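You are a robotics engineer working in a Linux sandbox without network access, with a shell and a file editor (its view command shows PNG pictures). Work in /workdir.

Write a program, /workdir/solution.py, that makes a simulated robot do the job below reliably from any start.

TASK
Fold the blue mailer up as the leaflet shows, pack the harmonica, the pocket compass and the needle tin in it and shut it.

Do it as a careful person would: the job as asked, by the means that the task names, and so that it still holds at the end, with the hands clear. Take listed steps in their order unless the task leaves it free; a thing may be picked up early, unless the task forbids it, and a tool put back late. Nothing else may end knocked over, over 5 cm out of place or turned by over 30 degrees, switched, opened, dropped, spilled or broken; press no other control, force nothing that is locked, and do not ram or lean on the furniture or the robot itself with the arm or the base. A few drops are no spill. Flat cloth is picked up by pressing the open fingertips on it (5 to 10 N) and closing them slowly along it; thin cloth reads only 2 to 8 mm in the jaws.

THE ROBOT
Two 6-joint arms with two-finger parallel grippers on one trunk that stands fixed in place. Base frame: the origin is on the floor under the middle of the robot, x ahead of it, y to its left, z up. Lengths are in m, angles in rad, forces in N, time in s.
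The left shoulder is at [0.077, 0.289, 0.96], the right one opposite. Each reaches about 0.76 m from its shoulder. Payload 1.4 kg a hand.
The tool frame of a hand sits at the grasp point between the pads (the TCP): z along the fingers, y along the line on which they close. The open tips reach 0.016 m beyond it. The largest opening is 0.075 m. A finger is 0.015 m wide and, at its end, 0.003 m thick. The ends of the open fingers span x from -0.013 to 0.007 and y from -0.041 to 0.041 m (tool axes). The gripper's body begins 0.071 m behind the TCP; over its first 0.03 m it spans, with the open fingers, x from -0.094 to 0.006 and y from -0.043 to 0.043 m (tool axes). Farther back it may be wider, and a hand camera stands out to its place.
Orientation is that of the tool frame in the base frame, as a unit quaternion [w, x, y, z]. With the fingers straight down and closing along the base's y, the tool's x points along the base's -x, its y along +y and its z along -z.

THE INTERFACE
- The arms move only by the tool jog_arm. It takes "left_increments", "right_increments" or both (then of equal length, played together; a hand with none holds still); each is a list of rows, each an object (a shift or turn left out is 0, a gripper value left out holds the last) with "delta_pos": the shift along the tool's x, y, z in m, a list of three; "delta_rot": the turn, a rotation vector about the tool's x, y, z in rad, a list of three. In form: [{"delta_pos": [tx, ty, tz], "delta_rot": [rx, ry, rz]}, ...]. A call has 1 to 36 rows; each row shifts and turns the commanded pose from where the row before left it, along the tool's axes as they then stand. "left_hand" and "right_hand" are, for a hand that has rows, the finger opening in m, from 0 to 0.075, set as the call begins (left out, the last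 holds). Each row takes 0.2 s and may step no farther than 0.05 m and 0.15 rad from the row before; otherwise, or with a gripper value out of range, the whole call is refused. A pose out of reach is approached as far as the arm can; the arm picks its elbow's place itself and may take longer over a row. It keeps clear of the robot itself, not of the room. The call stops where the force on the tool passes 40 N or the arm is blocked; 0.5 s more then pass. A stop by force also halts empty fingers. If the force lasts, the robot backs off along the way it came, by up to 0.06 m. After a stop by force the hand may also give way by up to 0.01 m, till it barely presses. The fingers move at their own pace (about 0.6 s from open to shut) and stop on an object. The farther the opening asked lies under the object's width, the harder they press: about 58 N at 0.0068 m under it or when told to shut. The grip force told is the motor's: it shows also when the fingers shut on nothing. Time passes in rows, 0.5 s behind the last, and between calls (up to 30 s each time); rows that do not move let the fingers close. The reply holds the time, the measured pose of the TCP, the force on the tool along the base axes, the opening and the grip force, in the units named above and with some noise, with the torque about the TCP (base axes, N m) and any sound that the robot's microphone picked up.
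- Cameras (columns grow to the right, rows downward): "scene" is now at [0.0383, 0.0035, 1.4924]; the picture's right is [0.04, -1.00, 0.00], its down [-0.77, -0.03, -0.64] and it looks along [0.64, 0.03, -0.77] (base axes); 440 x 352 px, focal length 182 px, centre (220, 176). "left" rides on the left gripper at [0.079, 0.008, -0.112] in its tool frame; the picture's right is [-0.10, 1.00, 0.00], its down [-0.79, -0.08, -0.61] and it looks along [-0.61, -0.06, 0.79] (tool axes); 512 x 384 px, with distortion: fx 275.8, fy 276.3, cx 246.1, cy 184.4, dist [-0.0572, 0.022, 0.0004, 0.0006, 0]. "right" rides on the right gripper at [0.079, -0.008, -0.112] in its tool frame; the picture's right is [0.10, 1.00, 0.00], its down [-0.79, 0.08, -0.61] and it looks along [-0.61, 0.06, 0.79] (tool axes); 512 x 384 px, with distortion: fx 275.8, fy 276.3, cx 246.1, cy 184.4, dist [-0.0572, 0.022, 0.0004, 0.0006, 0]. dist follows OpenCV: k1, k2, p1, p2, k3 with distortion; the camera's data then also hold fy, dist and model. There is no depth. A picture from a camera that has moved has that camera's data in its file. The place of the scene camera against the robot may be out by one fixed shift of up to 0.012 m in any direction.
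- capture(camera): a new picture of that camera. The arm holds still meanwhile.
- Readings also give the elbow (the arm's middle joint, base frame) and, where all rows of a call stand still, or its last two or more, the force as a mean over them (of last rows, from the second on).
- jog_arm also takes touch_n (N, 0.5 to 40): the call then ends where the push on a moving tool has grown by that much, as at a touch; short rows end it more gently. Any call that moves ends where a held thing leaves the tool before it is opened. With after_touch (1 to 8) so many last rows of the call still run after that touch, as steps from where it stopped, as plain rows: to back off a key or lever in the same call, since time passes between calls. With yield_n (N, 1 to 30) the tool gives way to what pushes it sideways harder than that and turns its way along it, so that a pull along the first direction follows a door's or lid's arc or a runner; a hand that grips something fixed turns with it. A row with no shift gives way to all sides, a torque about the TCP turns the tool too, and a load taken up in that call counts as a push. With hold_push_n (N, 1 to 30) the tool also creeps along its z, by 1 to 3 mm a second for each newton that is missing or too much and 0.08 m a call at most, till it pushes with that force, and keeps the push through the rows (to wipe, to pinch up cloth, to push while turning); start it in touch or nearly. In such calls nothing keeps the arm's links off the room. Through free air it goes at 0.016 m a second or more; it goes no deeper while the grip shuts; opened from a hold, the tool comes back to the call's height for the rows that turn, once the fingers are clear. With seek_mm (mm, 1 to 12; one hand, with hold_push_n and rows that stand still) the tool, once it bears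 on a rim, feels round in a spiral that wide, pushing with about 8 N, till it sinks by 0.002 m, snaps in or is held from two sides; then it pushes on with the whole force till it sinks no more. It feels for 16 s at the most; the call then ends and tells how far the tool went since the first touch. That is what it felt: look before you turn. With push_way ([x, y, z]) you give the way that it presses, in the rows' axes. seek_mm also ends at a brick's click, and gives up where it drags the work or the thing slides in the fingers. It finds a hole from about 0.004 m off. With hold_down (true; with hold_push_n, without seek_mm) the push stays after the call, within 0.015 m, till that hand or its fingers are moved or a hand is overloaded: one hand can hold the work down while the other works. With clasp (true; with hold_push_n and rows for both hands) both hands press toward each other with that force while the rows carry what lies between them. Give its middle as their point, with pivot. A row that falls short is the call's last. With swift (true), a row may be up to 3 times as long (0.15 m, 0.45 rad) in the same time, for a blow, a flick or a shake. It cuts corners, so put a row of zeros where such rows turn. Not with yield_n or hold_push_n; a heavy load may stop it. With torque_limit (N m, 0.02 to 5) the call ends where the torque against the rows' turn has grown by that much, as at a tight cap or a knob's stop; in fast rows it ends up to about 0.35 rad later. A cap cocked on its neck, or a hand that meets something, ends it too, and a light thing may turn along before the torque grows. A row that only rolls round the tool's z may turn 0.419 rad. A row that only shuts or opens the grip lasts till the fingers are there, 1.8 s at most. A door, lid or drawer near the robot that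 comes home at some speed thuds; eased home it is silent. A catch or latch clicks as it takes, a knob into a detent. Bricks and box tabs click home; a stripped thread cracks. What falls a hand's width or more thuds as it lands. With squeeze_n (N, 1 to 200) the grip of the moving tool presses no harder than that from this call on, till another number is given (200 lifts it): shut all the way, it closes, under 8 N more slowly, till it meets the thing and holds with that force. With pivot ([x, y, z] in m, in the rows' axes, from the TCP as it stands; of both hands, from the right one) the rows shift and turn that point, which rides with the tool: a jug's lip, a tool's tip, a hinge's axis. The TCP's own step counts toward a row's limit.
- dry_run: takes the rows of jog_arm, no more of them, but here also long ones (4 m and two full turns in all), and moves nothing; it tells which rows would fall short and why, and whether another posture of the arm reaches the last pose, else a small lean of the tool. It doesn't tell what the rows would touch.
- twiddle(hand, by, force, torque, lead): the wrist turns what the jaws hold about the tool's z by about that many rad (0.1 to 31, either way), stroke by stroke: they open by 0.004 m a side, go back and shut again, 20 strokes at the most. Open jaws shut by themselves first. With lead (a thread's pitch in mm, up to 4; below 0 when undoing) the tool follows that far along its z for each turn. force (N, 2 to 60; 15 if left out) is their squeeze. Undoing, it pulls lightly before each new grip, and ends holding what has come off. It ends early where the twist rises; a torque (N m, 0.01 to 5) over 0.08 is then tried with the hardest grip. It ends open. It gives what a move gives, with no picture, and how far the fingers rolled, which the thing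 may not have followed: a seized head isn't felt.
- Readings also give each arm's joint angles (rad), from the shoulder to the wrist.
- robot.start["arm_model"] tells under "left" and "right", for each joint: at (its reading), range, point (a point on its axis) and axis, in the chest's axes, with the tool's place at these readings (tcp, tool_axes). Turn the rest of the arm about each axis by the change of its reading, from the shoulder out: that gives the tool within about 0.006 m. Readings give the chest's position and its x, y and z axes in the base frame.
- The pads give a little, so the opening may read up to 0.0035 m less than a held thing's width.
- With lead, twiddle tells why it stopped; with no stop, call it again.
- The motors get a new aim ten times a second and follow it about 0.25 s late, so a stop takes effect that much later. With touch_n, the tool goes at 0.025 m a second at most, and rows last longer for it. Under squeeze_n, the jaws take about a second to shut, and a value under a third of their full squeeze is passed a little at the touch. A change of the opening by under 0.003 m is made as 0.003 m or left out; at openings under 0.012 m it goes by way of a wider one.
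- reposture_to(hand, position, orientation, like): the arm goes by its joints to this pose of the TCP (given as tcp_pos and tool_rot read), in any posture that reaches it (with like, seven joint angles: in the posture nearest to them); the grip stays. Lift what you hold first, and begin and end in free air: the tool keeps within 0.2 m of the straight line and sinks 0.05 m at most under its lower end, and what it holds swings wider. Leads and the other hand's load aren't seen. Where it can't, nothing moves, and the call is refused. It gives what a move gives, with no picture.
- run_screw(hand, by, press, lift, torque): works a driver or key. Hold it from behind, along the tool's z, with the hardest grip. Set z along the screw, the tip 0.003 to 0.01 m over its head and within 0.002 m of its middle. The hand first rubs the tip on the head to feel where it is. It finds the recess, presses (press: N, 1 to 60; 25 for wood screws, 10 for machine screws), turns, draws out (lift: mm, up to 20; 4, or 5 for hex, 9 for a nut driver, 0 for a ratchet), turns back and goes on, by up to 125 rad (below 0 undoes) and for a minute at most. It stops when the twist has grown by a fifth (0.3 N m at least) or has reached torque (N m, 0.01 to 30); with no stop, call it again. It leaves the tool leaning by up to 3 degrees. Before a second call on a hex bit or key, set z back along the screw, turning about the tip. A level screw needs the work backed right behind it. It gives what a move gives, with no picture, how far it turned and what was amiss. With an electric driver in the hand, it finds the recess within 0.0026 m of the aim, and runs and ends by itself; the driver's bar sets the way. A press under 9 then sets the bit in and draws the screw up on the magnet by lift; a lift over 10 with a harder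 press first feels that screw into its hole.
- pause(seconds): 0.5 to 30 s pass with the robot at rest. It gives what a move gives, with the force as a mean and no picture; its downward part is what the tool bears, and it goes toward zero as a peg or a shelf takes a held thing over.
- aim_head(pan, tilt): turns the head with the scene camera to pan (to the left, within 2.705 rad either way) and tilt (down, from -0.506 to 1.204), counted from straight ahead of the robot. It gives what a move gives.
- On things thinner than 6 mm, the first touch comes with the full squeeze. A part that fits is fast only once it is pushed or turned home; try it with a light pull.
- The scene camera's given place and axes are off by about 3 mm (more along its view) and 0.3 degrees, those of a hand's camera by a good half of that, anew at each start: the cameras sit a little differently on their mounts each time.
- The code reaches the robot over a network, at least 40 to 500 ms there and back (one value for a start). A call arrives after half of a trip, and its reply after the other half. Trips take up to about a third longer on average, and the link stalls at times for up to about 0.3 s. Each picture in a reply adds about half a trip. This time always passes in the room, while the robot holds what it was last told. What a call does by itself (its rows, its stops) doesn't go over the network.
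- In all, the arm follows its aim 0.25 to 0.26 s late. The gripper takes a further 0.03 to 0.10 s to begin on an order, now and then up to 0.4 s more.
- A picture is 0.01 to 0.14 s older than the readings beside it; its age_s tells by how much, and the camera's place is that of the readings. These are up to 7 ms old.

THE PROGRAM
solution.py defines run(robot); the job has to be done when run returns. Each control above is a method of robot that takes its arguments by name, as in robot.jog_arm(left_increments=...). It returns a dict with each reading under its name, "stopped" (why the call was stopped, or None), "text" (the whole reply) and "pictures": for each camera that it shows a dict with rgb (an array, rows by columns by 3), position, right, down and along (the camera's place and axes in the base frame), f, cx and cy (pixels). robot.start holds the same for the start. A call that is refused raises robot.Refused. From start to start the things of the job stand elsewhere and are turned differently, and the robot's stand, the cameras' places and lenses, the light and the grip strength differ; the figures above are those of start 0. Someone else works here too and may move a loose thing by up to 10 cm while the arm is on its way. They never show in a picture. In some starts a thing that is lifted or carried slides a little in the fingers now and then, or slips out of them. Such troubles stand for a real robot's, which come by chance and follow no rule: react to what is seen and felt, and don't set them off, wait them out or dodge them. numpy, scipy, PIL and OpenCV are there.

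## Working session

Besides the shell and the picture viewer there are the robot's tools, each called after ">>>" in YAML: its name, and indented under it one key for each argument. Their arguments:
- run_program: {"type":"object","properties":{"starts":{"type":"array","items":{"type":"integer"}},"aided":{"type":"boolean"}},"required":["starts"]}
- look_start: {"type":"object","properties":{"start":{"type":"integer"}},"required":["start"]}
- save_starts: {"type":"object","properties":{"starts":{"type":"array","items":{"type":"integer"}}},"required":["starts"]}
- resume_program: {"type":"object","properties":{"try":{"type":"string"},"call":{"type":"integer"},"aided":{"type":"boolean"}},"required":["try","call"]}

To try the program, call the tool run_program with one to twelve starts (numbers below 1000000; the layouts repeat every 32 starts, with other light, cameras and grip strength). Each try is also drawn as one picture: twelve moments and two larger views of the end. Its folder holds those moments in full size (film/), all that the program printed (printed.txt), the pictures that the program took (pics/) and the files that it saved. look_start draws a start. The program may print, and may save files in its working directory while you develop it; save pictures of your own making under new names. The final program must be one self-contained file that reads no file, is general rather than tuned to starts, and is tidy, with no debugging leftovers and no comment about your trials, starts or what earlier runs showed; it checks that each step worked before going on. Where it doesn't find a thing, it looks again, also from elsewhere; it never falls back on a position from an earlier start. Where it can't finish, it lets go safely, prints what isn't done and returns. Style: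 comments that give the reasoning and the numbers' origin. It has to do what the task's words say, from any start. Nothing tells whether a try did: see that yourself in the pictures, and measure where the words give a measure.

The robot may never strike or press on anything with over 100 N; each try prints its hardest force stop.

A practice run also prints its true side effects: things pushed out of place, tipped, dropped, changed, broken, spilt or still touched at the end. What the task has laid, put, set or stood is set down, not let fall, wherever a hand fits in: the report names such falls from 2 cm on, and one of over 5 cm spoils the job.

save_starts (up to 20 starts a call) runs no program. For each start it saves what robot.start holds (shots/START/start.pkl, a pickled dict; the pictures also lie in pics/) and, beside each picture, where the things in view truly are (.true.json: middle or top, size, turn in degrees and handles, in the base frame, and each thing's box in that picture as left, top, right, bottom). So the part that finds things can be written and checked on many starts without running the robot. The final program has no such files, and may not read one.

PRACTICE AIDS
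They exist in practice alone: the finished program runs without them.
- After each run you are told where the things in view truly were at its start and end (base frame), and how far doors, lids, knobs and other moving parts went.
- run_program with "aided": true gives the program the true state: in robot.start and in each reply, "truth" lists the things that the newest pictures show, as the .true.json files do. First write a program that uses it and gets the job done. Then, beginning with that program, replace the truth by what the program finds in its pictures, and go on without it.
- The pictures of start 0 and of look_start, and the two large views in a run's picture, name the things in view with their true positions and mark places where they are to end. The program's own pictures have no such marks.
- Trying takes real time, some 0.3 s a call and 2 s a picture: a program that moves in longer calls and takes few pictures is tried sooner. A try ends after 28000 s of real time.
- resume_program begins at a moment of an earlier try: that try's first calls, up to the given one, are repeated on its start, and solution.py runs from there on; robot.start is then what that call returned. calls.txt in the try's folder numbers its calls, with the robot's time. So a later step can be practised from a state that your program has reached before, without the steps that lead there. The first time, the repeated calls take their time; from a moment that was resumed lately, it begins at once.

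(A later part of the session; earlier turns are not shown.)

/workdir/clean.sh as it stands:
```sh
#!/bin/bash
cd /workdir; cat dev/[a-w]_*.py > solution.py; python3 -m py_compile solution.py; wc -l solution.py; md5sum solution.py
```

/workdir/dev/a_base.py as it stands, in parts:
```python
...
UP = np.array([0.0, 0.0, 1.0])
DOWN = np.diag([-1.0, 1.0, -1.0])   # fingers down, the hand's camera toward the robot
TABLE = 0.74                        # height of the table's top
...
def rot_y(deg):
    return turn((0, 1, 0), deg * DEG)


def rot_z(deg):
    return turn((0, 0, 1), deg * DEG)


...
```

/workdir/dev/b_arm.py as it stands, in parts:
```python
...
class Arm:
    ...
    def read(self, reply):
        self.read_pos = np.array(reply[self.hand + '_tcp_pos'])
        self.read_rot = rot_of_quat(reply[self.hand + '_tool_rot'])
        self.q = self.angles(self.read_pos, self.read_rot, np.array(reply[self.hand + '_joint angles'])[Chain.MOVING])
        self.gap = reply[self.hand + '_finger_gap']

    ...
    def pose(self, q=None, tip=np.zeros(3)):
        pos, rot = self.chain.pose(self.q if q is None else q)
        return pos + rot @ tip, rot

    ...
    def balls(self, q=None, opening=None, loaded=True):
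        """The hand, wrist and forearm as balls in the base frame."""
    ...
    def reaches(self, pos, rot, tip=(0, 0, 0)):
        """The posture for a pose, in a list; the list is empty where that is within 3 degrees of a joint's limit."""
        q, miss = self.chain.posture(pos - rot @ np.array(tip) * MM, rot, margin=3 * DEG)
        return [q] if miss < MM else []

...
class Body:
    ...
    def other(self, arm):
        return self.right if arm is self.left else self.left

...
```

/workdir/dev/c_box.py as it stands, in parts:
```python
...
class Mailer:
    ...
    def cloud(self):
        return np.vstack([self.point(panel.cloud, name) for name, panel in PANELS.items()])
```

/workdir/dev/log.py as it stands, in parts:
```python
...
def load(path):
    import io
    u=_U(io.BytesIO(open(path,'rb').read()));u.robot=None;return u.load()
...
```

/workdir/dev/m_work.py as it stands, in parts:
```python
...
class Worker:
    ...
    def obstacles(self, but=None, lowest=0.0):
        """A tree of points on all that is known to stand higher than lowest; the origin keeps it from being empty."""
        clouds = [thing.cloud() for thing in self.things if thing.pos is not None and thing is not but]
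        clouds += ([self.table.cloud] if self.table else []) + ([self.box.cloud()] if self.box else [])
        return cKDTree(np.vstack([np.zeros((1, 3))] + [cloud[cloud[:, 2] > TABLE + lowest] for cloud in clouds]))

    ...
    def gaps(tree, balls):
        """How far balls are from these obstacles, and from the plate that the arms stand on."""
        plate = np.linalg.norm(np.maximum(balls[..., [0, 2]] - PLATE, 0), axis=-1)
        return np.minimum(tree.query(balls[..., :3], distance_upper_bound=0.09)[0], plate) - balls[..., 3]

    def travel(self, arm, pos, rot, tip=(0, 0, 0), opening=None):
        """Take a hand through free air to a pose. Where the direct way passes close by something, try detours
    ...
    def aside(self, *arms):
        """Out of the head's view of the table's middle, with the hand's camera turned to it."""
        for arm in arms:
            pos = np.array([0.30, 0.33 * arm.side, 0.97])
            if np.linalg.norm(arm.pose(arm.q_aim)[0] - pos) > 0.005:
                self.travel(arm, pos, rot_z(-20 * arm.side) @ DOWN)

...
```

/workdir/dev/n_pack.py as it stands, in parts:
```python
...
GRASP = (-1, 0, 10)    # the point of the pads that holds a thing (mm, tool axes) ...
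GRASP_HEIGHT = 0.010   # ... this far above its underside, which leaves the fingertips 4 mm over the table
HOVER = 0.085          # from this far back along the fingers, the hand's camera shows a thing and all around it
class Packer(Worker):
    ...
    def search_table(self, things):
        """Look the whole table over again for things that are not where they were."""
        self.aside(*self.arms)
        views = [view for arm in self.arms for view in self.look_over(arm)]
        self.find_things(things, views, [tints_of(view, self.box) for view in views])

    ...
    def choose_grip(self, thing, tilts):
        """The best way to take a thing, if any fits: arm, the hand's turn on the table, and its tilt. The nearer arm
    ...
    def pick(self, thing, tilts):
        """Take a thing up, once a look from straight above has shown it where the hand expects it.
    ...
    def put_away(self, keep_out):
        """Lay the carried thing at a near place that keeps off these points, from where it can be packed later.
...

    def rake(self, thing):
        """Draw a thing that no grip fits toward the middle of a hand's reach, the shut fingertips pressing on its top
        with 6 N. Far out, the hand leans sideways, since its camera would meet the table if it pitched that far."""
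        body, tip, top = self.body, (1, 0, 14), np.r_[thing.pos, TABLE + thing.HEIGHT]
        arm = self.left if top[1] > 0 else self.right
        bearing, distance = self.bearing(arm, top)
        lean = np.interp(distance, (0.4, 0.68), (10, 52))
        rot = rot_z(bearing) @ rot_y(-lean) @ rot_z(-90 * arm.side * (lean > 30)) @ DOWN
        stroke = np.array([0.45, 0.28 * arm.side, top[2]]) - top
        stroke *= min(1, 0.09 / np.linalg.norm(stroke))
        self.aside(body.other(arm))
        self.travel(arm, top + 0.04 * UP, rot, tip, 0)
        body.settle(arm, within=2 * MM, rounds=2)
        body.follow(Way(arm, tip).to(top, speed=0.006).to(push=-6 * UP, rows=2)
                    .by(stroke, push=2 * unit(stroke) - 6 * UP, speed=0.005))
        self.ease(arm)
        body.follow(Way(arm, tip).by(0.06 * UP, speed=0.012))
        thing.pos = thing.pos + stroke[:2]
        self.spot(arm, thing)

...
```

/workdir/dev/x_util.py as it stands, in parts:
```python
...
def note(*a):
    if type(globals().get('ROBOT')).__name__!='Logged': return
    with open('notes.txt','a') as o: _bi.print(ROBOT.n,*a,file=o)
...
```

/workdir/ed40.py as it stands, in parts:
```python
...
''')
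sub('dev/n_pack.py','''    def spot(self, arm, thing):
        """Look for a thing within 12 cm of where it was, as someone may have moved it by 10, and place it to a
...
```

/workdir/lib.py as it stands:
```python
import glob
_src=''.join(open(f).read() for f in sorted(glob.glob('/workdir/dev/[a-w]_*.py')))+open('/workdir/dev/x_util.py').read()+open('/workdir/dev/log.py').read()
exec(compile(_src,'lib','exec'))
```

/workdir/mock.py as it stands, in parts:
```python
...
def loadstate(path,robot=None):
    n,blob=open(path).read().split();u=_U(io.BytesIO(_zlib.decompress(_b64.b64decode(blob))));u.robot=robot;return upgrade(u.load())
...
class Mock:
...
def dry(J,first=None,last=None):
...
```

```bash
cd /workdir && cat > t_80.py <<'EOF'
exec(open('mock.py').read().split("if __name__")[0])
J=loadstate('runs/088_start80/state_left_side.txt');ROBOT=J.robot=J.body.robot=Mock();ROBOT.job=J
d=load('runs/088_start80/s1120.pk');t=J.things[0];arm=J.right
P=builtins.print
P(t.pos,d['truth'],[x.pos for x in J.things])
a,yaw,tilt=J.choose_grip(t,[(19,0),(12,0),(26,0)]);rot=rot_z(yaw)@tilt
J.travel(arm,np.r_[t.pos,TABLE+GRASP_HEIGHT]-HOVER*rot[:,2],rot,GRASP,t.opening)
at,rot=arm.pose(arm.q_aim);at=at+np.r_[0.7*(d['truth'][0]-t.pos),0.04];t.pos=None
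P([J.gaps(J.obstacles(),arm.balls(q)).min()*1e3 for q in arm.reaches(at,rot)])
t.pos,t.yaw=d['truth']
P('grip',J.choose_grip(t,[(19,0),(12,0),(26,0)]),J.choose_grip(t,J.ANY_TILT))
VERB=True
dry(J,last='harmonica');P(t.pos)
EOF
python3 t_80.py; cat dev/e1.py dev/e2.py dev/e5.py; cat mk.sh; sed -n 60,121p dev/o_place.py
```

```text
[ 0.4 -0.4] (array([ 0.4, -0.5]), -12.0) [array([ 0.4, -0.4]), array([ 0.5, -0.4]), array([0.4, 0.5])]
[np.float64(55.55412224791259)]
grip None None
     ! room r 2 travel<rake
     ! room r -8 rake<park
== harmonica 17 calls 1.0s
None
SHOW=('fw','bw','l','tf','llw','rlw')
def main(J):
    global JJ;JJ=J
    steps(J)
_rest=Body.rest
def rest(s,*a,**k):
    _rest(s,*a,**k)
    if caller(2,1)=='seat' and ROBOT.truth:
        h=a[0].hand[0];JJ.look(a[0]);A=a[0];Q=JJ.box.frame()[0].T
        note('  r',k,' '.join('%s=%.1f'%(short(n),v) for n,v in tfolds().items() if short(n) in('fw','bw',*(h+x for x in('ow','wt','iw')))),'grip',A.grip,'gap %.1f'%(A.gap*1e3),JJ.box.local(A.pose(tip=np.array((4,0,15))*MM)[0]),'lean %.1f'%(np.arcsin((Q@A.pose()[1][:,1])[2])/DEG*A.side),'F',Q@A.force)
Body.rest=rest
def main(J):
    global JJ;JJ=J
    steps(J,'left_side')
SHOW=('fw','bw','l','tf','llw','rlw')
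_rest=Body.rest
def rest(s,*a,**k):
    _rest(s,*a,**k)
    if caller(2,1)=='seat' and ROBOT.truth:
        h=a[0].hand[0];JJ.look(a[0]);A=a[0];Q=JJ.box.frame()[0].T
        note('  r',k,' '.join('%s=%.1f'%(short(n),v) for n,v in tfolds().items() if short(n) in('fw','bw',*(h+x for x in('ow','wt','iw')))),'grip',A.grip,'gap %.1f'%(A.gap*1e3),JJ.box.local(A.pose(tip=np.array((4,0,15))*MM)[0]),'lean %.1f'%(np.arcsin((Q@A.pose()[1][:,1])[2])/DEG*A.side),'F',Q@A.force)
Body.rest=rest
def main(J):
    global JJ,WATCHING;JJ=J
    WATCHING=['close_lid','bend_tuck'] if ROBOT.start.get('truth') else None
    if J.done<9:
        J.fold_side(J.right);checkpoint(J,'right_side')
        global SKIP,SEATS
        keep_,SEATS,SKIP=SEATS,SEATS[:1],True
        try: J.fold_side(J.left)
        except Trouble as e: TROUBLED(e)
        SEATS,SKIP=keep_,False
        J.withdraw();J.measure(None,*J.arms,loose=['left outer wall','left wall top','left inner wall'],doubt=45,shift=0.05)
        J.fold_side(J.left)
    else:
        for name,(_,_,f,*a) in list(zip(NAMES,J.steps()))[J.done:]:
            note('=====',name);f(*a);J.done+=1;checkpoint(J,name)
#!/bin/bash
# usage: mk.sh experiment [state files]
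cd /workdir; e=$1; shift
(cat dev/[a-w]_*.py dev/x_util.py dev/$e.py; echo "RESUME = ["; for f in "$@"; do echo "'$(cat $f)',"; done; echo "]"; cat dev/log.py) > solution.py; python3 -m py_compile solution.py
for f in "$@"; do echo "resume $(dirname $f) call $(cut -d' ' -f1 $f)"; done
        return stages

    def clear_table(self):
        """Move the things that lie where the blank will pass, or where the hands will work close over the table:
        in the blank's circle, and in a strip to either side of each of its two places."""
        clouds, stages = [], [self.box]
        while stages and len(clouds) < 40:
            clouds += [stage.cloud()[:, :2] for stage in stages]
            stages = self.stroke(stages[-1])
        places = self.table.places.reshape(-1, 2)
        for (x, y, _), right, left in ((self.crosswise, -0.3, 0.4), (self.lengthwise, -0.35, 0.35)):
            ahead, beside = (places - (x, y)).T
            strip = (ahead > -0.06) & (ahead < 0.10) & (beside > right) & (beside < left)
            clouds.append(places[strip | (np.hypot(ahead, beside) < 0.235)])
        keep_out = np.vstack(clouds)
        distance = self.table.distance(keep_out)
        for _ in range(8):
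            in_the_way = [thing for thing in self.things
                          if thing.pos is None or distance[self.table.cell(thing.cloud())].min() < 0.01]
            if not in_the_way:
                break
            self.park(in_the_way[0], keep_out)

    def slide(self, stages):
        """A fingertip of each hand presses on the blank with 7 N, and both carry it through the stages. Each takes
        the spot that stays nearest to where it reaches best, and that has the table under it all the way."""
        body, tip, press, paths = self.body, (4, 0, 14), -7 * UP, {}
        spots = np.array([(u, v, CARD) for u in range(-100, 251, 10) for v in range(-200, 201, 10)
                          if abs(v) <= (200 if abs(u) <= 30 else 110 if abs(u) <= 80 else 60)])
        tracks = np.array([stage.point(spots) for stage in stages])
        for arm in self.arms:
            cost = np.linalg.norm(tracks[..., :2] - (0.40, self.crosswise[1] + 0.02 + 0.17 * arm.side), axis=2).max(0)
            cost += 5 * np.maximum(self.table.edge + 0.025 - tracks[..., 0].min(0), 0)
            paths[arm] = path = tracks[:, cost.argmin()]
            self.travel(arm, path[0] + 0.05 * UP, self.outreach(arm, path[0]), tip, 0)
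        body.settle(*self.arms, within=3 * MM, rounds=1)
        self.measure()
        if np.linalg.norm(self.box.point(spots) - tracks[0], axis=1).max() > 0.012:
            return   # it has been moved meanwhile, so the stroke has to be planned anew
        body.follow(*(Way(arm, tip).to(path[0] + 0.008 * UP, speed=0.012).to(path[0], speed=0.004)
                      .to(push=press, rows=2) for arm, path in paths.items()))
        ways = [Way(arm, tip) for arm in paths]
        rows = int(max(np.linalg.norm(path[1] - path[0]) for path in paths.values()) / 0.008) + 1
        for way, path in zip(ways, paths.values()):
            way.to(push=press + 4 * unit(path[1] - path[0]), rows=2)   # 4 N is about what the blank drags with
            for before, point in zip(path, path[1:]):
                way.to(point, self.outreach(way.arm, point), push=press + 4 * unit(point - before), rows=rows)
        body.follow(*ways)
        body.follow(*(Way(arm, tip).by(-arm.lag()[:3] * (1, 1, 0), push=press, rows=2).to(push=NO_PUSH, rows=2)
                      .by(0.06 * UP, speed=0.012) for arm in self.arms))
        self.box = stages[-1]
        self.measure(shift=0.02)

    def lay_out(self):
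        self.clear_table()
        for _ in range(12):
            stages = self.stroke(self.box)
            if not stages:
                self.box = self.box.moved(self.box.x, self.box.y, wrap(self.box.yaw))
                return
            self.slide(stages)
        raise Trouble('the blank does not slide into place')
```

```bash
cd /workdir && cat > ed41.py <<'EOF'
exec(open('ed1.py').read().split('# cover')[0])
s=open('dev/n_pack.py').read()
a=s.index("    def rake(self, thing):");b=s.index("        self.aside(body.other(arm))\n        self.travel(arm, top + 0.04")
s=s[:a]+'''    def rake(self, thing):
        """Draw a thing that no grip fits toward the middle of a hand's reach, the shut fingertips pressing on its top
        with 6 N. The hand leans farther, and in whichever direction it takes, to keep 15 mm from all else. Beyond 30
        degrees it leans sideways, since its camera would meet the table if it pitched that far."""
        body, tip, top = self.body, (1, 0, 14), np.r_[thing.pos, TABLE + thing.HEIGHT]
        arm, tree = self.left if top[1] > 0 else self.right, self.obstacles(thing, lowest=0.008)
        bearing, distance = self.bearing(arm, top)
        stroke = np.array([0.45, 0.28 * arm.side, top[2]]) - top
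        stroke *= min(1, 0.09 / np.linalg.norm(stroke))

        def room(rot):
            postures = [arm.reaches(point, rot, tip) for point in (top, top + 0.04 * UP, top + stroke)]
            return min(0.015, *(self.gaps(tree, arm.balls(q, 0)).min() for q, in postures)) if all(postures) else -1

        leans = np.interp(distance, (0.4, 0.68), (10, 52)) + np.array([0, 14, 28])
        rot = max((rot_z(bearing + swing) @ rot_y(-lean) @ rot_z(-90 * arm.side * (lean > 30)) @ DOWN
                   for lean in leans if lean < 55 for swing in (0, -30, 30, -60, 60)), key=room)
'''+s[b:]
open('dev/n_pack.py','w').write(s)
EOF
python3 ed41.py && ./mk.sh e1 && python3 t_80.py && cat > dev/e6.py <<'EOF'
def main(J):
    global JJ;JJ=J
    t=J.things[0];true=t.pos.copy()
    t.pos=t.pos+np.array([0.05,0.075])
    J.table.cloud=J.table.cloud
    note('fake',t.pos*1e3,'true',true*1e3)
    r=J.pick(t,J.ANY_TILT);note('picked',r)
    if r is not None: J.put_away(J.box.cloud()[:,:2])
    for x in J.things: x.pos=None
    J.search_table(J.things)
    J.rake(t)
    J.aside(*J.arms)
EOF
./mk.sh e6 runs/088_start75/state_take_stock.txt
```

```text
[ 0.4 -0.4] (array([ 0.4, -0.5]), -12.0) [array([ 0.4, -0.4]), array([ 0.5, -0.4]), array([0.4, 0.5])]
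[np.float64(55.55412224791259)]
grip None None
== harmonica 17 calls 1.0s
None
resume runs/088_start75 call 87
```

>>> resume_program:
  try: "088_start75"
  call: 87
  aided: true

```text
start 75: the program ran to its end; ended at 247 s after 63 calls; force stops 0; side effects: none; picture: runs/089_start75/film.png
truly, at the start (base frame, m): blue mailer middle [0.398, 0.012, 0.741], turned -60.0 degrees; harmonica middle [0.365, -0.355, 0.748], turned 167.0 degrees; blue mailer inside top [0.402, 0.014, 0.743], turned -60.0 degrees; pocket compass middle [0.509, -0.278, 0.748], turned 79.0 degrees; needle tin middle [0.494, 0.296, 0.748], turned -158.0 degrees; blue mailer left wall top middle [0.32, 0.145, 0.741], turned to -0.0 degrees (shut 90.0, open 0.0); blue mailer left outer wall middle [0.337, 0.115, 0.741], turned to -0.0 degrees (shut 90.0, open 0.0); blue mailer left inner wall middle [0.302, 0.175, 0.741], turned to -0.0 degrees (shut 90.0, open 0.0); blue mailer left front ear middle [0.273, 0.063, 0.741], turned to -0.0 degrees (shut 90.0, open 0.0); blue mailer left back ear middle [0.414, 0.146, 0.741], turned to 0.0 degrees (shut 90.0, open 0.0); blue mailer right front ear middle [0.382, -0.122, 0.741], turned to -0.0 degrees (shut 90.0, open 0.0); blue mailer front wall middle [0.327, -0.03, 0.741], turned to 0.0 degrees (shut 90.0, open 0.0); blue mailer back wall middle [0.47, 0.054, 0.741], turned to -0.0 degrees (shut 90.0, open 0.0); blue mailer left lid wing middle [0.489, 0.181, 0.741], turned to 0.0 degrees (shut 90.0, open 0.0); blue mailer right wall top middle [0.477, -0.122, 0.741], turned to -0.0 degrees (shut 90.0, open 0.0); blue mailer right inner wall middle [0.494, -0.151, 0.741], turned to -0.0 degrees (shut 90.0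, open 0.0)
truly, at the end (base frame, m): blue mailer middle [0.398, 0.012, 0.741], turned -60.0 degrees; harmonica middle [0.423, -0.304, 0.748], turned 169.0 degrees; blue mailer inside top [0.402, 0.014, 0.743], turned -60.0 degrees; pocket compass middle [0.509, -0.278, 0.748], turned 79.0 degrees; needle tin middle [0.494, 0.296, 0.748], turned -158.0 degrees; blue mailer left inner wall middle [0.302, 0.175, 0.741], turned to -0.0 degrees (shut 90.0, open 0.0); blue mailer left wall top middle [0.32, 0.145, 0.741], turned to -0.0 degrees (shut 90.0, open 0.0); blue mailer left outer wall middle [0.337, 0.115, 0.741], turned to -0.0 degrees (shut 90.0, open 0.0); blue mailer left back ear middle [0.414, 0.146, 0.741], turned to 0.0 degrees (shut 90.0, open 0.0); blue mailer right front ear middle [0.382, -0.122, 0.741], turned to -0.0 degrees (shut 90.0, open 0.0); blue mailer left lid wing middle [0.489, 0.181, 0.741], turned to 0.0 degrees (shut 90.0, open 0.0); blue mailer left front ear middle [0.273, 0.063, 0.741], turned to -0.0 degrees (shut 90.0, open 0.0); blue mailer right inner wall middle [0.494, -0.151, 0.741], turned to -0.0 degrees (shut 90.0, open 0.0); copper shield can middle [0.355, -0.62, 0.773], turned -90.0 degrees; blue mailer right wall top middle [0.477, -0.122, 0.741], turned to -0.0 degrees (shut 90.0, open 0.0); blue mailer right outer wall middle [0.459, -0.092, 0.741], turned to -0.0 degrees (shut 90.0, open 0.0)
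truly, parts that move: blue mailer left wall top turns from 90 (shut) to 0 (open) degrees: -0 at the start, -0 to -0 on the way, -0 at the end; blue mailer left outer wall turns from 90 (shut) to 0 (open) degrees: -0 at the start, -0 to -0 on the way, -0 at the end; blue mailer left inner wall turns from 90 (shut) to 0 (open) degrees: -0 at the start, -0 to -0 on the way, -0 at the end; blue mailer left front ear turns from 90 (shut) to 0 (open) degrees: -0 at the start, -0 to -0 on the way, -0 at the end; blue mailer left back ear turns from 90 (shut) to 0 (open) degrees: 0 at the start, 0 to 0 on the way, 0 at the end; blue mailer right front ear turns from 90 (shut) to 0 (open) degrees: -0 at the start, -0 to -0 on the way, -0 at the end; blue mailer front wall turns from 90 (shut) to 0 (open) degrees: 0 at the start, 0 to 0 on the way, 0 at the end; blue mailer back wall turns from 90 (shut) to 0 (open) degrees: -0 at the start, -0 to -0 on the way, -0 at the end
all steps done
```

```bash
cd /workdir && cat runs/089_start75/notes.txt | cut -c1-200
```

```text
87 fake [ 418. -282.] true [ 368. -357.]
92 S harmonica 0.36 [ 0.8 -0. ] 1
96 S harmonica 0.80 [ 2.8 -2. ] 0
106    take harmonica right True gap 26.6
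109 H harmonica 0.16 -7.8 true -5.2 z -1.4
109 picked -0.007779835257883529
117 S harmonica 0.81 [ 2.8 -2. ] 0
117    laid [ 370. -360.]
141    found harmonica 0.89 [ 368. -360.] pocket compass 1.07 [ 518. -279.] needle tin 1.03 [494. 297.]
141 F ('h', array([ 2., -2.])) ('pc', array([ 2., -0.])) ('nt', array([-4.,  1.]))
149 S harmonica 0.32 [ 1.2 -3.2] -4
149    raked harmonica
```

```bash
cd /workdir && ./clean.sh && (python3 -m pyflakes solution.py 2>&1 | head; wc -l solution.py; awk 'length>120' solution.py | wc -l) && cp solution.py old/clean_14.py && ./mk.sh e1 && mkdir -p old/dev14 && cp dev/*.py old/dev14/ && (ls runs/088*/state_take_stock.txt | head -4 | xargs -P2 -n1 python3 mock.py) | cut -c1-150
```

```text
2402 solution.py
e4ea4d9bf97c783629a834ee434f54c9  solution.py
python3.13: No module named pyflakes
2402 solution.py
0
#### runs/088_start65/state_take_stock.txt
     ! room r 12 lay<put_away
     ! plate l 10 travel<hover
     ! room r 12 take<pick
     ! plate l 13 travel<pick
     ! plate l 13 take<pick
#### runs/088_start72/state_take_stock.txt
     ! plate l 9 travel<hover
     ! plate l 11 travel<pick
     ! plate l 11 take<pick
#### runs/088_start80/state_take_stock.txt
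     ! lag r -158 hold<start_flap
#### runs/088_start75/state_take_stock.txt
     ! plate l 0 travel<hover
     ! plate l 8 pinch<fold_ears
```

>>> run_program:
  starts: [135,137,138,142,145,149,155,157,158,132,139,144]
  aided: false

```text
start 135: the program ran to its end; ended at 2283 s after 1575 calls; force stops 0; side effects: none; picture: runs/090_start135/film.png
truly, at the start (base frame, m): blue mailer middle [0.348, -0.014, 0.741], turned -104.0 degrees; harmonica middle [0.426, -0.325, 0.748], turned 121.0 degrees; blue mailer inside top [0.352, -0.015, 0.743], turned -104.0 degrees; pocket compass middle [0.546, -0.238, 0.748], turned -8.0 degrees; needle tin middle [0.523, 0.148, 0.748], turned 46.0 degrees; blue mailer left front ear middle [0.296, 0.11, 0.741], turned to -0.0 degrees (shut 90.0, open 0.0); blue mailer right inner wall middle [0.302, -0.197, 0.741], turned to -0.0 degrees (shut 90.0, open 0.0); blue mailer right wall top middle [0.31, -0.165, 0.741], turned to -0.0 degrees (shut 90.0, open 0.0); blue mailer left outer wall middle [0.378, 0.102, 0.741], turned to -0.0 degrees (shut 90.0, open 0.0); blue mailer right outer wall middle [0.319, -0.131, 0.741], turned to -0.0 degrees (shut 90.0, open 0.0); blue mailer left wall top middle [0.387, 0.136, 0.741], turned to -0.0 degrees (shut 90.0, open 0.0); blue mailer right back ear middle [0.401, -0.139, 0.741], turned to 0.0 degrees (shut 90.0, open 0.0); blue mailer left inner wall middle [0.395, 0.168, 0.741], turned to -0.0 degrees (shut 90.0, open 0.0); blue mailer front wall middle [0.268, 0.006, 0.741], turned to 0.0 degrees (shut 90.0, open 0.0); blue mailer right front ear middle [0.243, -0.098, 0.741], turned to -0.0 degrees (shut 90.0, open 0.0); blue mailer left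 back ear middle [0.454, 0.069, 0.741], turned to 0.0 degrees (shut 90.0, open 0.0)
truly, at the end (base frame, m): blue mailer left wall top middle [0.419, 0.133, 0.804], turned to 92.1 degrees (shut 90.0, open 0.0); blue mailer left outer wall middle [0.419, 0.136, 0.773], turned to 89.6 degrees (shut 90.0, open 0.0); blue mailer left inner wall middle [0.419, 0.129, 0.774], turned to 87.2 degrees (shut 90.0, open 0.0); blue mailer left lid wing middle [0.421, 0.12, 0.78], turned to 101.4 degrees (shut 90.0, open 0.0); blue mailer lid middle [0.422, 0.047, 0.802], turned to 91.5 degrees (shut 90.0, open 0.0); blue mailer front wall middle [0.37, 0.046, 0.773], turned to 89.2 degrees (shut 90.0, open 0.0); copper shield can middle [0.355, -0.62, 0.773], turned -90.0 degrees; blue mailer right wall top middle [0.424, -0.038, 0.804], turned to 91.3 degrees (shut 90.0, open 0.0); blue mailer right outer wall middle [0.424, -0.041, 0.773], turned to 89.6 degrees (shut 90.0, open 0.0); blue mailer right inner wall middle [0.424, -0.034, 0.774], turned to 88.0 degrees (shut 90.0, open 0.0); blue mailer back wall middle [0.472, 0.049, 0.773], turned to 91.2 degrees (shut 90.0, open 0.0); blue mailer right lid wing middle [0.425, -0.025, 0.78], turned to 100.9 degrees (shut 90.0, open 0.0); silvered amplifier tube middle [0.477, -0.632, 0.79], turned -90.0 degrees; silvered amplifier tube middle [0.543, -0.599, 0.79], turned -90.0 degrees; copper shield can middle [0.355, -0.71, 0.773], turned -90.0 degrees; amber detector tube middle [0.477, -0.698, 0.79], turned -90.0 degrees
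truly, parts that move: blue mailer left front ear turns from 90 (shut) to 0 (open) degrees: -0 at the start, -29.8 to 146.6 on the way, 89.4 at the end; blue mailer right inner wall turns from 90 (shut) to 0 (open) degrees: -0 at the start, -0 to 128.9 on the way, 88 at the end; blue mailer right wall top turns from 90 (shut) to 0 (open) degrees: -0 at the start, -0.2 to 95.2 on the way, 91.3 at the end; blue mailer left outer wall turns from 90 (shut) to 0 (open) degrees: -0 at the start, -0 to 90.4 on the way, 89.6 at the end; blue mailer right outer wall turns from 90 (shut) to 0 (open) degrees: -0 at the start, -0 to 90.5 on the way, 89.6 at the end; blue mailer left wall top turns from 90 (shut) to 0 (open) degrees: -0 at the start, -0 to 99.7 on the way, 92.1 at the end; blue mailer right back ear turns from 90 (shut) to 0 (open) degrees: 0 at the start, -24.1 to 143.2 on the way, 89.4 at the end; blue mailer left inner wall turns from 90 (shut) to 0 (open) degrees: -0 at the start, -0.1 to 110.5 on the way, 87.2 at the end
915 trouble: Trouble('the right side has not clicked home') @ fold_side:2283
1033 trouble: Trouble('the right outer wall stands at 57 degrees only') @ check:2187<fold_side:2281
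all steps done

start 137: the program ran to its end; ended at 2253 s after 1488 calls; force stops 1, the hardest at 40 N; side effects: none; picture: runs/090_start137/film.png
truly, at the start (base frame, m): blue mailer middle [0.376, 0.114, 0.741], turned -56.0 degrees; harmonica middle [0.458, -0.251, 0.748], turned -102.0 degrees; blue mailer inside top [0.379, 0.116, 0.743], turned -56.0 degrees; pocket compass middle [0.449, -0.14, 0.748], turned -20.0 degrees; needle tin middle [0.356, 0.363, 0.748], turned -154.0 degrees; blue mailer left outer wall middle [0.308, 0.213, 0.741], turned to -0.0 degrees (shut 90.0, open 0.0); blue mailer left back ear middle [0.383, 0.249, 0.741], turned to 0.0 degrees (shut 90.0, open 0.0); blue mailer right front ear middle [0.369, -0.021, 0.741], turned to -0.0 degrees (shut 90.0, open 0.0); blue mailer left wall top middle [0.288, 0.242, 0.741], turned to -0.0 degrees (shut 90.0, open 0.0); blue mailer back wall middle [0.444, 0.161, 0.741], turned to -0.0 degrees (shut 90.0, open 0.0); blue mailer left front ear middle [0.248, 0.157, 0.741], turned to -0.0 degrees (shut 90.0, open 0.0); blue mailer left inner wall middle [0.269, 0.27, 0.741], turned to -0.0 degrees (shut 90.0, open 0.0); blue mailer front wall middle [0.307, 0.067, 0.741], turned to 0.0 degrees (shut 90.0, open 0.0); blue mailer left lid wing middle [0.455, 0.289, 0.741], turned to 0.0 degrees (shut 90.0, open 0.0); blue mailer right outer wall middle [0.443, 0.015, 0.741], turned to -0.0 degrees (shut 90.0, open 0.0); blue mailer right wall top middle [0.463, -0.014, 0.741], turned to -0.0 degrees (shut 90.0, open 0.0)
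truly, at the end (base frame, m): copper shield can middle [0.355, -0.47, 0.773], turned -90.0 degrees; blue mailer left wall top middle [0.409, 0.136, 0.804], turned to 92.0 degrees (shut 90.0, open 0.0); silvered amplifier tube middle [0.477, -0.482, 0.79], turned -90.0 degrees; blue mailer left outer wall middle [0.409, 0.14, 0.773], turned to 89.6 degrees (shut 90.0, open 0.0); blue mailer left inner wall middle [0.409, 0.133, 0.774], turned to 87.3 degrees (shut 90.0, open 0.0); blue mailer left lid wing middle [0.41, 0.123, 0.78], turned to 103.0 degrees (shut 90.0, open 0.0); copper shield can middle [0.355, -0.56, 0.773], turned -90.0 degrees; silvered amplifier tube middle [0.543, -0.449, 0.79], turned -90.0 degrees; amber detector tube middle [0.477, -0.548, 0.79], turned -90.0 degrees; blue mailer lid middle [0.409, 0.051, 0.802], turned to 91.5 degrees (shut 90.0, open 0.0); blue mailer front wall middle [0.357, 0.051, 0.773], turned to 89.2 degrees (shut 90.0, open 0.0); silvered amplifier tube middle [0.543, -0.515, 0.79], turned -90.0 degrees; blue mailer right wall top middle [0.409, -0.034, 0.804], turned to 92.7 degrees (shut 90.0, open 0.0); tube holder middle [0.51, -0.515, 0.748], turned -90.0 degrees; blue mailer right outer wall middle [0.409, -0.037, 0.773], turned to 89.6 degrees (shut 90.0, open 0.0); blue mailer right inner wall middle [0.409, -0.03, 0.774], turned to 86.6 degrees (shut 90.0, open 0.0)
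truly, parts that move: blue mailer left outer wall turns from 90 (shut) to 0 (open) degrees: -0 at the start, -0.9 to 90.4 on the way, 89.6 at the end; blue mailer left back ear turns from 90 (shut) to 0 (open) degrees: 0 at the start, -27 to 144.3 on the way, 89.5 at the end; blue mailer right front ear turns from 90 (shut) to 0 (open) degrees: -0 at the start, -25.8 to 143.8 on the way, 89.4 at the end; blue mailer left wall top turns from 90 (shut) to 0 (open) degrees: -0 at the start, -0.1 to 98.7 on the way, 92 at the end; blue mailer back wall turns from 90 (shut) to 0 (open) degrees: -0 at the start, -0.1 to 146.2 on the way, 91.2 at the end; blue mailer left front ear turns from 90 (shut) to 0 (open) degrees: -0 at the start, -25.8 to 149 on the way, 89.4 at the end; blue mailer left inner wall turns from 90 (shut) to 0 (open) degrees: -0 at the start, -0.1 to 111.3 on the way, 87.3 at the end; blue mailer front wall turns from 90 (shut) to 0 (open) degrees: 0 at the start, 0 to 145.8 on the way, 89.2 at the end
321 trouble: Trouble('the blank does not slide into place') @ lay_out:1706
all steps done

start 138: the program ran to its end; ended at 1881 s after 1361 calls; force stops 0; side effects: none; picture: runs/090_start138/film.png
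truly, at the start (base frame, m): blue mailer middle [0.415, 0.092, 0.741], turned -70.0 degrees; harmonica middle [0.272, -0.144, 0.748], turned -65.0 degrees; blue mailer inside top [0.419, 0.093, 0.743], turned -70.0 degrees; pocket compass middle [0.431, -0.195, 0.748], turned -89.0 degrees; needle tin middle [0.492, 0.34, 0.748], turned -174.0 degrees; blue mailer left outer wall middle [0.374, 0.205, 0.741], turned to -0.0 degrees (shut 90.0, open 0.0); blue mailer left wall top middle [0.362, 0.237, 0.741], turned to -0.0 degrees (shut 90.0, open 0.0); blue mailer left front ear middle [0.301, 0.165, 0.741], turned to -0.0 degrees (shut 90.0, open 0.0); blue mailer left inner wall middle [0.351, 0.269, 0.741], turned to -0.0 degrees (shut 90.0, open 0.0); blue mailer left back ear middle [0.455, 0.221, 0.741], turned to 0.0 degrees (shut 90.0, open 0.0); blue mailer front wall middle [0.337, 0.064, 0.741], turned to 0.0 degrees (shut 90.0, open 0.0); blue mailer back wall middle [0.493, 0.12, 0.741], turned to -0.0 degrees (shut 90.0, open 0.0); blue mailer right front ear middle [0.375, -0.037, 0.741], turned to -0.0 degrees (shut 90.0, open 0.0); blue mailer left lid wing middle [0.535, 0.242, 0.741], turned to 0.0 degrees (shut 90.0, open 0.0); blue mailer lid middle [0.569, 0.148, 0.741], turned to -0.0 degrees (shut 90.0, open 0.0); blue mailer right outer wall middle [0.456, -0.021, 0.741], turned to -0.0 degrees (shut 90.0, open 0.0)
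truly, at the end (base frame, m): copper shield can middle [0.355, -0.52, 0.773], turned -90.0 degrees; blue mailer left wall top middle [0.418, 0.134, 0.804], turned to 93.5 degrees (shut 90.0, open 0.0); blue mailer left outer wall middle [0.418, 0.138, 0.773], turned to 89.6 degrees (shut 90.0, open 0.0); blue mailer left inner wall middle [0.418, 0.131, 0.773], turned to 85.9 degrees (shut 90.0, open 0.0); blue mailer left lid wing middle [0.419, 0.123, 0.779], turned to 97.6 degrees (shut 90.0, open 0.0); silvered amplifier tube middle [0.477, -0.532, 0.79], turned -90.0 degrees; copper shield can middle [0.355, -0.61, 0.773], turned -90.0 degrees; blue mailer lid middle [0.418, 0.049, 0.802], turned to 91.5 degrees (shut 90.0, open 0.0); blue mailer front wall middle [0.366, 0.049, 0.773], turned to 89.2 degrees (shut 90.0, open 0.0); silvered amplifier tube middle [0.543, -0.499, 0.79], turned -90.0 degrees; blue mailer right wall top middle [0.418, -0.036, 0.804], turned to 92.4 degrees (shut 90.0, open 0.0); amber detector tube middle [0.477, -0.598, 0.79], turned -90.0 degrees; blue mailer right outer wall middle [0.418, -0.039, 0.773], turned to 89.6 degrees (shut 90.0, open 0.0); blue mailer right inner wall middle [0.418, -0.032, 0.774], turned to 86.9 degrees (shut 90.0, open 0.0); blue mailer back wall middle [0.469, 0.049, 0.773], turned to 91.2 degrees (shut 90.0, open 0.0); blue mailer right lid wing middle [0.419, -0.028, 0.779], turned to 90.2 degrees (shut 90.0, open 0.0)
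truly, parts that move: blue mailer left outer wall turns from 90 (shut) to 0 (open) degrees: -0 at the start, -0 to 90.4 on the way, 89.6 at the end; blue mailer left wall top turns from 90 (shut) to 0 (open) degrees: -0 at the start, -0.1 to 99.3 on the way, 93.5 at the end; blue mailer left front ear turns from 90 (shut) to 0 (open) degrees: -0 at the start, -19.4 to 146.1 on the way, 89.4 at the end; blue mailer left inner wall turns from 90 (shut) to 0 (open) degrees: -0 at the start, -0.1 to 110.7 on the way, 85.9 at the end; blue mailer left back ear turns from 90 (shut) to 0 (open) degrees: 0 at the start, -27.9 to 149.1 on the way, 89.5 at the end; blue mailer front wall turns from 90 (shut) to 0 (open) degrees: 0 at the start, 0 to 143.4 on the way, 89.2 at the end; blue mailer back wall turns from 90 (shut) to 0 (open) degrees: -0 at the start, -0 to 146.4 on the way, 91.2 at the end; blue mailer right front ear turns from 90 (shut) to 0 (open) degrees: -0 at the start, -19.4 to 145.6 on the way, 89.4 at the end
all steps done

start 142: the program ran to its end; ended at 1674 s after 1377 calls; force stops 0; side effects: none; picture: runs/090_start142/film.png
truly, at the start (base frame, m): blue mailer middle [0.486, 0.125, 0.741], turned -118.0 degrees; harmonica middle [0.476, -0.245, 0.748], turned -156.0 degrees; blue mailer inside top [0.49, 0.123, 0.743], turned -118.0 degrees; pocket compass middle [0.612, -0.134, 0.748], turned 122.0 degrees; needle tin middle [0.476, 0.37, 0.748], turned -9.0 degrees; blue mailer front wall middle [0.413, 0.164, 0.741], turned to 0.0 degrees (shut 90.0, open 0.0); blue mailer left front ear middle [0.465, 0.258, 0.741], turned to -0.0 degrees (shut 90.0, open 0.0); blue mailer right front ear middle [0.364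, 0.068, 0.741], turned to -0.0 degrees (shut 90.0, open 0.0); blue mailer right inner wall middle [0.397, -0.042, 0.741], turned to -0.0 degrees (shut 90.0, open 0.0); blue mailer right wall top middle [0.413, -0.012, 0.741], turned to -0.0 degrees (shut 90.0, open 0.0); blue mailer right outer wall middle [0.43, 0.019, 0.741], turned to -0.0 degrees (shut 90.0, open 0.0); blue mailer left outer wall middle [0.542, 0.231, 0.741], turned to -0.0 degrees (shut 90.0, open 0.0); blue mailer left wall top middle [0.559, 0.262, 0.741], turned to -0.0 degrees (shut 90.0, open 0.0); blue mailer left inner wall middle [0.575, 0.292, 0.741], turned to -0.0 degrees (shut 90.0, open 0.0); blue mailer back wall middle [0.559, 0.086, 0.741], turned to -0.0 degrees (shut 90.0, open 0.0); blue mailer right back ear middle [0.508, -0.008, 0.741], turned to 0.0 degrees (shut 90.0, open 0.0)
truly, at the end (base frame, m): blue mailer left wall top middle [0.427, 0.137, 0.804], turned to 93.4 degrees (shut 90.0, open 0.0); blue mailer left outer wall middle [0.427, 0.141, 0.773], turned to 89.6 degrees (shut 90.0, open 0.0); blue mailer left inner wall middle [0.427, 0.133, 0.773], turned to 85.9 degrees (shut 90.0, open 0.0); blue mailer left lid wing middle [0.428, 0.126, 0.779], turned to 98.4 degrees (shut 90.0, open 0.0); blue mailer lid middle [0.425, 0.052, 0.802], turned to 91.5 degrees (shut 90.0, open 0.0); copper shield can middle [0.455, -0.57, 0.773], turned -90.0 degrees; blue mailer front wall middle [0.372, 0.054, 0.773], turned to 89.2 degrees (shut 90.0, open 0.0); blue mailer tuck flap middle [0.375, 0.054, 0.772], turned to 88.1 degrees (shut 90.0, open 0.0); blue mailer right wall top middle [0.421, -0.033, 0.804], turned to 92.2 degrees (shut 90.0, open 0.0); blue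 mailer right outer wall middle [0.421, -0.036, 0.773], turned to 89.6 degrees (shut 90.0, open 0.0); blue mailer back wall middle [0.475, 0.05, 0.773], turned to 91.2 degrees (shut 90.0, open 0.0); blue mailer right inner wall middle [0.422, -0.029, 0.774], turned to 87.2 degrees (shut 90.0, open 0.0); blue mailer right lid wing middle [0.423, -0.02, 0.78], turned to 103.0 degrees (shut 90.0, open 0.0); copper shield can middle [0.455, -0.66, 0.773], turned -90.0 degrees; silvered amplifier tube middle [0.577, -0.582, 0.79], turned -90.0 degrees; silvered amplifier tube middle [0.643, -0.549, 0.79], turned -90.0 degrees
truly, parts that move: blue mailer front wall turns from 90 (shut) to 0 (open) degrees: 0 at the start, 0 to 144.9 on the way, 89.2 at the end; blue mailer left front ear turns from 90 (shut) to 0 (open) degrees: -0 at the start, -23.2 to 146.9 on the way, 89.4 at the end; blue mailer right front ear turns from 90 (shut) to 0 (open) degrees: -0 at the start, -23.2 to 151 on the way, 89.4 at the end; blue mailer right inner wall turns from 90 (shut) to 0 (open) degrees: -0 at the start, -0.1 to 110.3 on the way, 87.2 at the end; blue mailer right wall top turns from 90 (shut) to 0 (open) degrees: -0 at the start, -0 to 99.5 on the way, 92.2 at the end; blue mailer right outer wall turns from 90 (shut) to 0 (open) degrees: -0 at the start, -0 to 90.4 on the way, 89.6 at the end; blue mailer left outer wall turns from 90 (shut) to 0 (open) degrees: -0 at the start, -0.3 to 90.4 on the way, 89.6 at the end; blue mailer left wall top turns from 90 (shut) to 0 (open) degrees: -0 at the start, -0 to 99.3 on the way, 93.4 at the end
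all steps done

start 145: the program ran to its end; ended at 1786 s after 1304 calls; force stops 0; side effects: none; picture: runs/090_start145/film.png
truly, at the start (base frame, m): blue mailer middle [0.385, 0.02, 0.741], turned -74.0 degrees; harmonica middle [0.52, -0.406, 0.748], turned -142.0 degrees; blue mailer inside top [0.389, 0.021, 0.743], turned -74.0 degrees; pocket compass middle [0.562, -0.167, 0.748], turned 180.0 degrees; needle tin middle [0.43, 0.261, 0.748], turned -25.0 degrees; blue mailer left front ear middle [0.278, 0.101, 0.741], turned to -0.0 degrees (shut 90.0, open 0.0); blue mailer left outer wall middle [0.353, 0.135, 0.741], turned to -0.0 degrees (shut 90.0, open 0.0); blue mailer left wall top middle [0.344, 0.169, 0.741], turned to -0.0 degrees (shut 90.0, open 0.0); blue mailer left inner wall middle [0.335, 0.202, 0.741], turned to -0.0 degrees (shut 90.0, open 0.0); blue mailer right front ear middle [0.336, -0.106, 0.741], turned to -0.0 degrees (shut 90.0, open 0.0); blue mailer right inner wall middle [0.436, -0.162, 0.741], turned to -0.0 degrees (shut 90.0, open 0.0); blue mailer right wall top middle [0.427, -0.129, 0.741], turned to -0.0 degrees (shut 90.0, open 0.0); blue mailer right outer wall middle [0.418, -0.096, 0.741], turned to -0.0 degrees (shut 90.0, open 0.0); blue mailer front wall middle [0.306, -0.003, 0.741], turned to 0.0 degrees (shut 90.0, open 0.0); blue mailer left back ear middle [0.435, 0.145, 0.741], turned to 0.0 degrees (shut 90.0, open 0.0); blue mailer back wall middle [0.465, 0.042, 0.741], turned to -0.0 degrees (shut 90.0, open 0.0)
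truly, at the end (base frame, m): blue mailer left wall top middle [0.425, 0.128, 0.804], turned to 93.2 degrees (shut 90.0, open 0.0); blue mailer left outer wall middle [0.425, 0.132, 0.773], turned to 89.6 degrees (shut 90.0, open 0.0); blue mailer left inner wall middle [0.425, 0.124, 0.773], turned to 86.1 degrees (shut 90.0, open 0.0); blue mailer left lid wing middle [0.426, 0.115, 0.78], turned to 102.0 degrees (shut 90.0, open 0.0); copper shield can middle [0.405, -0.57, 0.773], turned -90.0 degrees; blue mailer lid middle [0.422, 0.043, 0.802], turned to 91.5 degrees (shut 90.0, open 0.0); blue mailer front wall middle [0.37, 0.045, 0.773], turned to 89.2 degrees (shut 90.0, open 0.0); blue mailer tuck flap middle [0.373, 0.045, 0.772], turned to 88.1 degrees (shut 90.0, open 0.0); blue mailer right wall top middle [0.419, -0.042, 0.804], turned to 92.4 degrees (shut 90.0, open 0.0); blue mailer right outer wall middle [0.419, -0.045, 0.773], turned to 89.6 degrees (shut 90.0, open 0.0); blue mailer right inner wall middle [0.419, -0.038, 0.774], turned to 87.0 degrees (shut 90.0, open 0.0); blue mailer right lid wing middle [0.421, -0.029, 0.78], turned to 102.4 degrees (shut 90.0, open 0.0); silvered amplifier tube middle [0.527, -0.582, 0.79], turned -90.0 degrees; blue mailer back wall middle [0.473, 0.041, 0.773], turned to 91.2 degrees (shut 90.0, open 0.0); copper shield can middle [0.405, -0.66, 0.773], turned -90.0 degrees; silvered amplifier tube middle [0.593, -0.549, 0.79], turned -90.0 degrees
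truly, parts that move: blue mailer left front ear turns from 90 (shut) to 0 (open) degrees: -0 at the start, -18.7 to 148.1 on the way, 89.4 at the end; blue mailer left outer wall turns from 90 (shut) to 0 (open) degrees: -0 at the start, -0 to 90.4 on the way, 89.6 at the end; blue mailer left wall top turns from 90 (shut) to 0 (open) degrees: -0 at the start, -0.1 to 99.5 on the way, 93.2 at the end; blue mailer left inner wall turns from 90 (shut) to 0 (open) degrees: -0 at the start, -0.1 to 109.3 on the way, 86.1 at the end; blue mailer right front ear turns from 90 (shut) to 0 (open) degrees: -0 at the start, -18.7 to 144.6 on the way, 89.4 at the end; blue mailer right inner wall turns from 90 (shut) to 0 (open) degrees: -0 at the start, -0.1 to 109.6 on the way, 87 at the end; blue mailer right wall top turns from 90 (shut) to 0 (open) degrees: -0 at the start, -0 to 99 on the way, 92.4 at the end; blue mailer right outer wall turns from 90 (shut) to 0 (open) degrees: -0 at the start, -0 to 90.4 on the way, 89.6 at the end
all steps done

start 149: the program ran to its end; ended at 1755 s after 1378 calls; force stops 1, the hardest at 40 N; side effects: none; picture: runs/090_start149/film.png
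truly, at the start (base frame, m): blue mailer middle [0.371, -0.004, 0.741], turned -118.0 degrees; harmonica middle [0.414, -0.341, 0.748], turned 87.0 degrees; blue mailer inside top [0.375, -0.005, 0.743], turned -118.0 degrees; pocket compass middle [0.494, -0.255, 0.748], turned 155.0 degrees; needle tin middle [0.316, 0.22, 0.748], turned -66.0 degrees; blue mailer left front ear middle [0.349, 0.13, 0.741], turned to -0.0 degrees (shut 90.0, open 0.0); blue mailer front wall middle [0.298, 0.035, 0.741], turned to 0.0 degrees (shut 90.0, open 0.0); blue mailer left outer wall middle [0.427, 0.103, 0.741], turned to -0.0 degrees (shut 90.0, open 0.0); blue mailer left wall top middle [0.443, 0.134, 0.741], turned to -0.0 degrees (shut 90.0, open 0.0); blue mailer right inner wall middle [0.283, -0.171, 0.741], turned to -0.0 degrees (shut 90.0, open 0.0); blue mailer right wall top middle [0.299, -0.141, 0.741], turned to -0.0 degrees (shut 90.0, open 0.0); blue mailer left inner wall middle [0.459, 0.164, 0.741], turned to -0.0 degrees (shut 90.0, open 0.0); blue mailer right outer wall middle [0.315, -0.11, 0.741], turned to -0.0 degrees (shut 90.0, open 0.0); blue mailer right back ear middle [0.393, -0.137, 0.741], turned to 0.0 degrees (shut 90.0, open 0.0); blue mailer right front ear middle [0.249, -0.061, 0.741], turned to -0.0 degrees (shut 90.0, open 0.0); blue mailer left back ear middle [0.493, 0.054, 0.741], turned to 0.0 degrees (shut 90.0, open 0.0)
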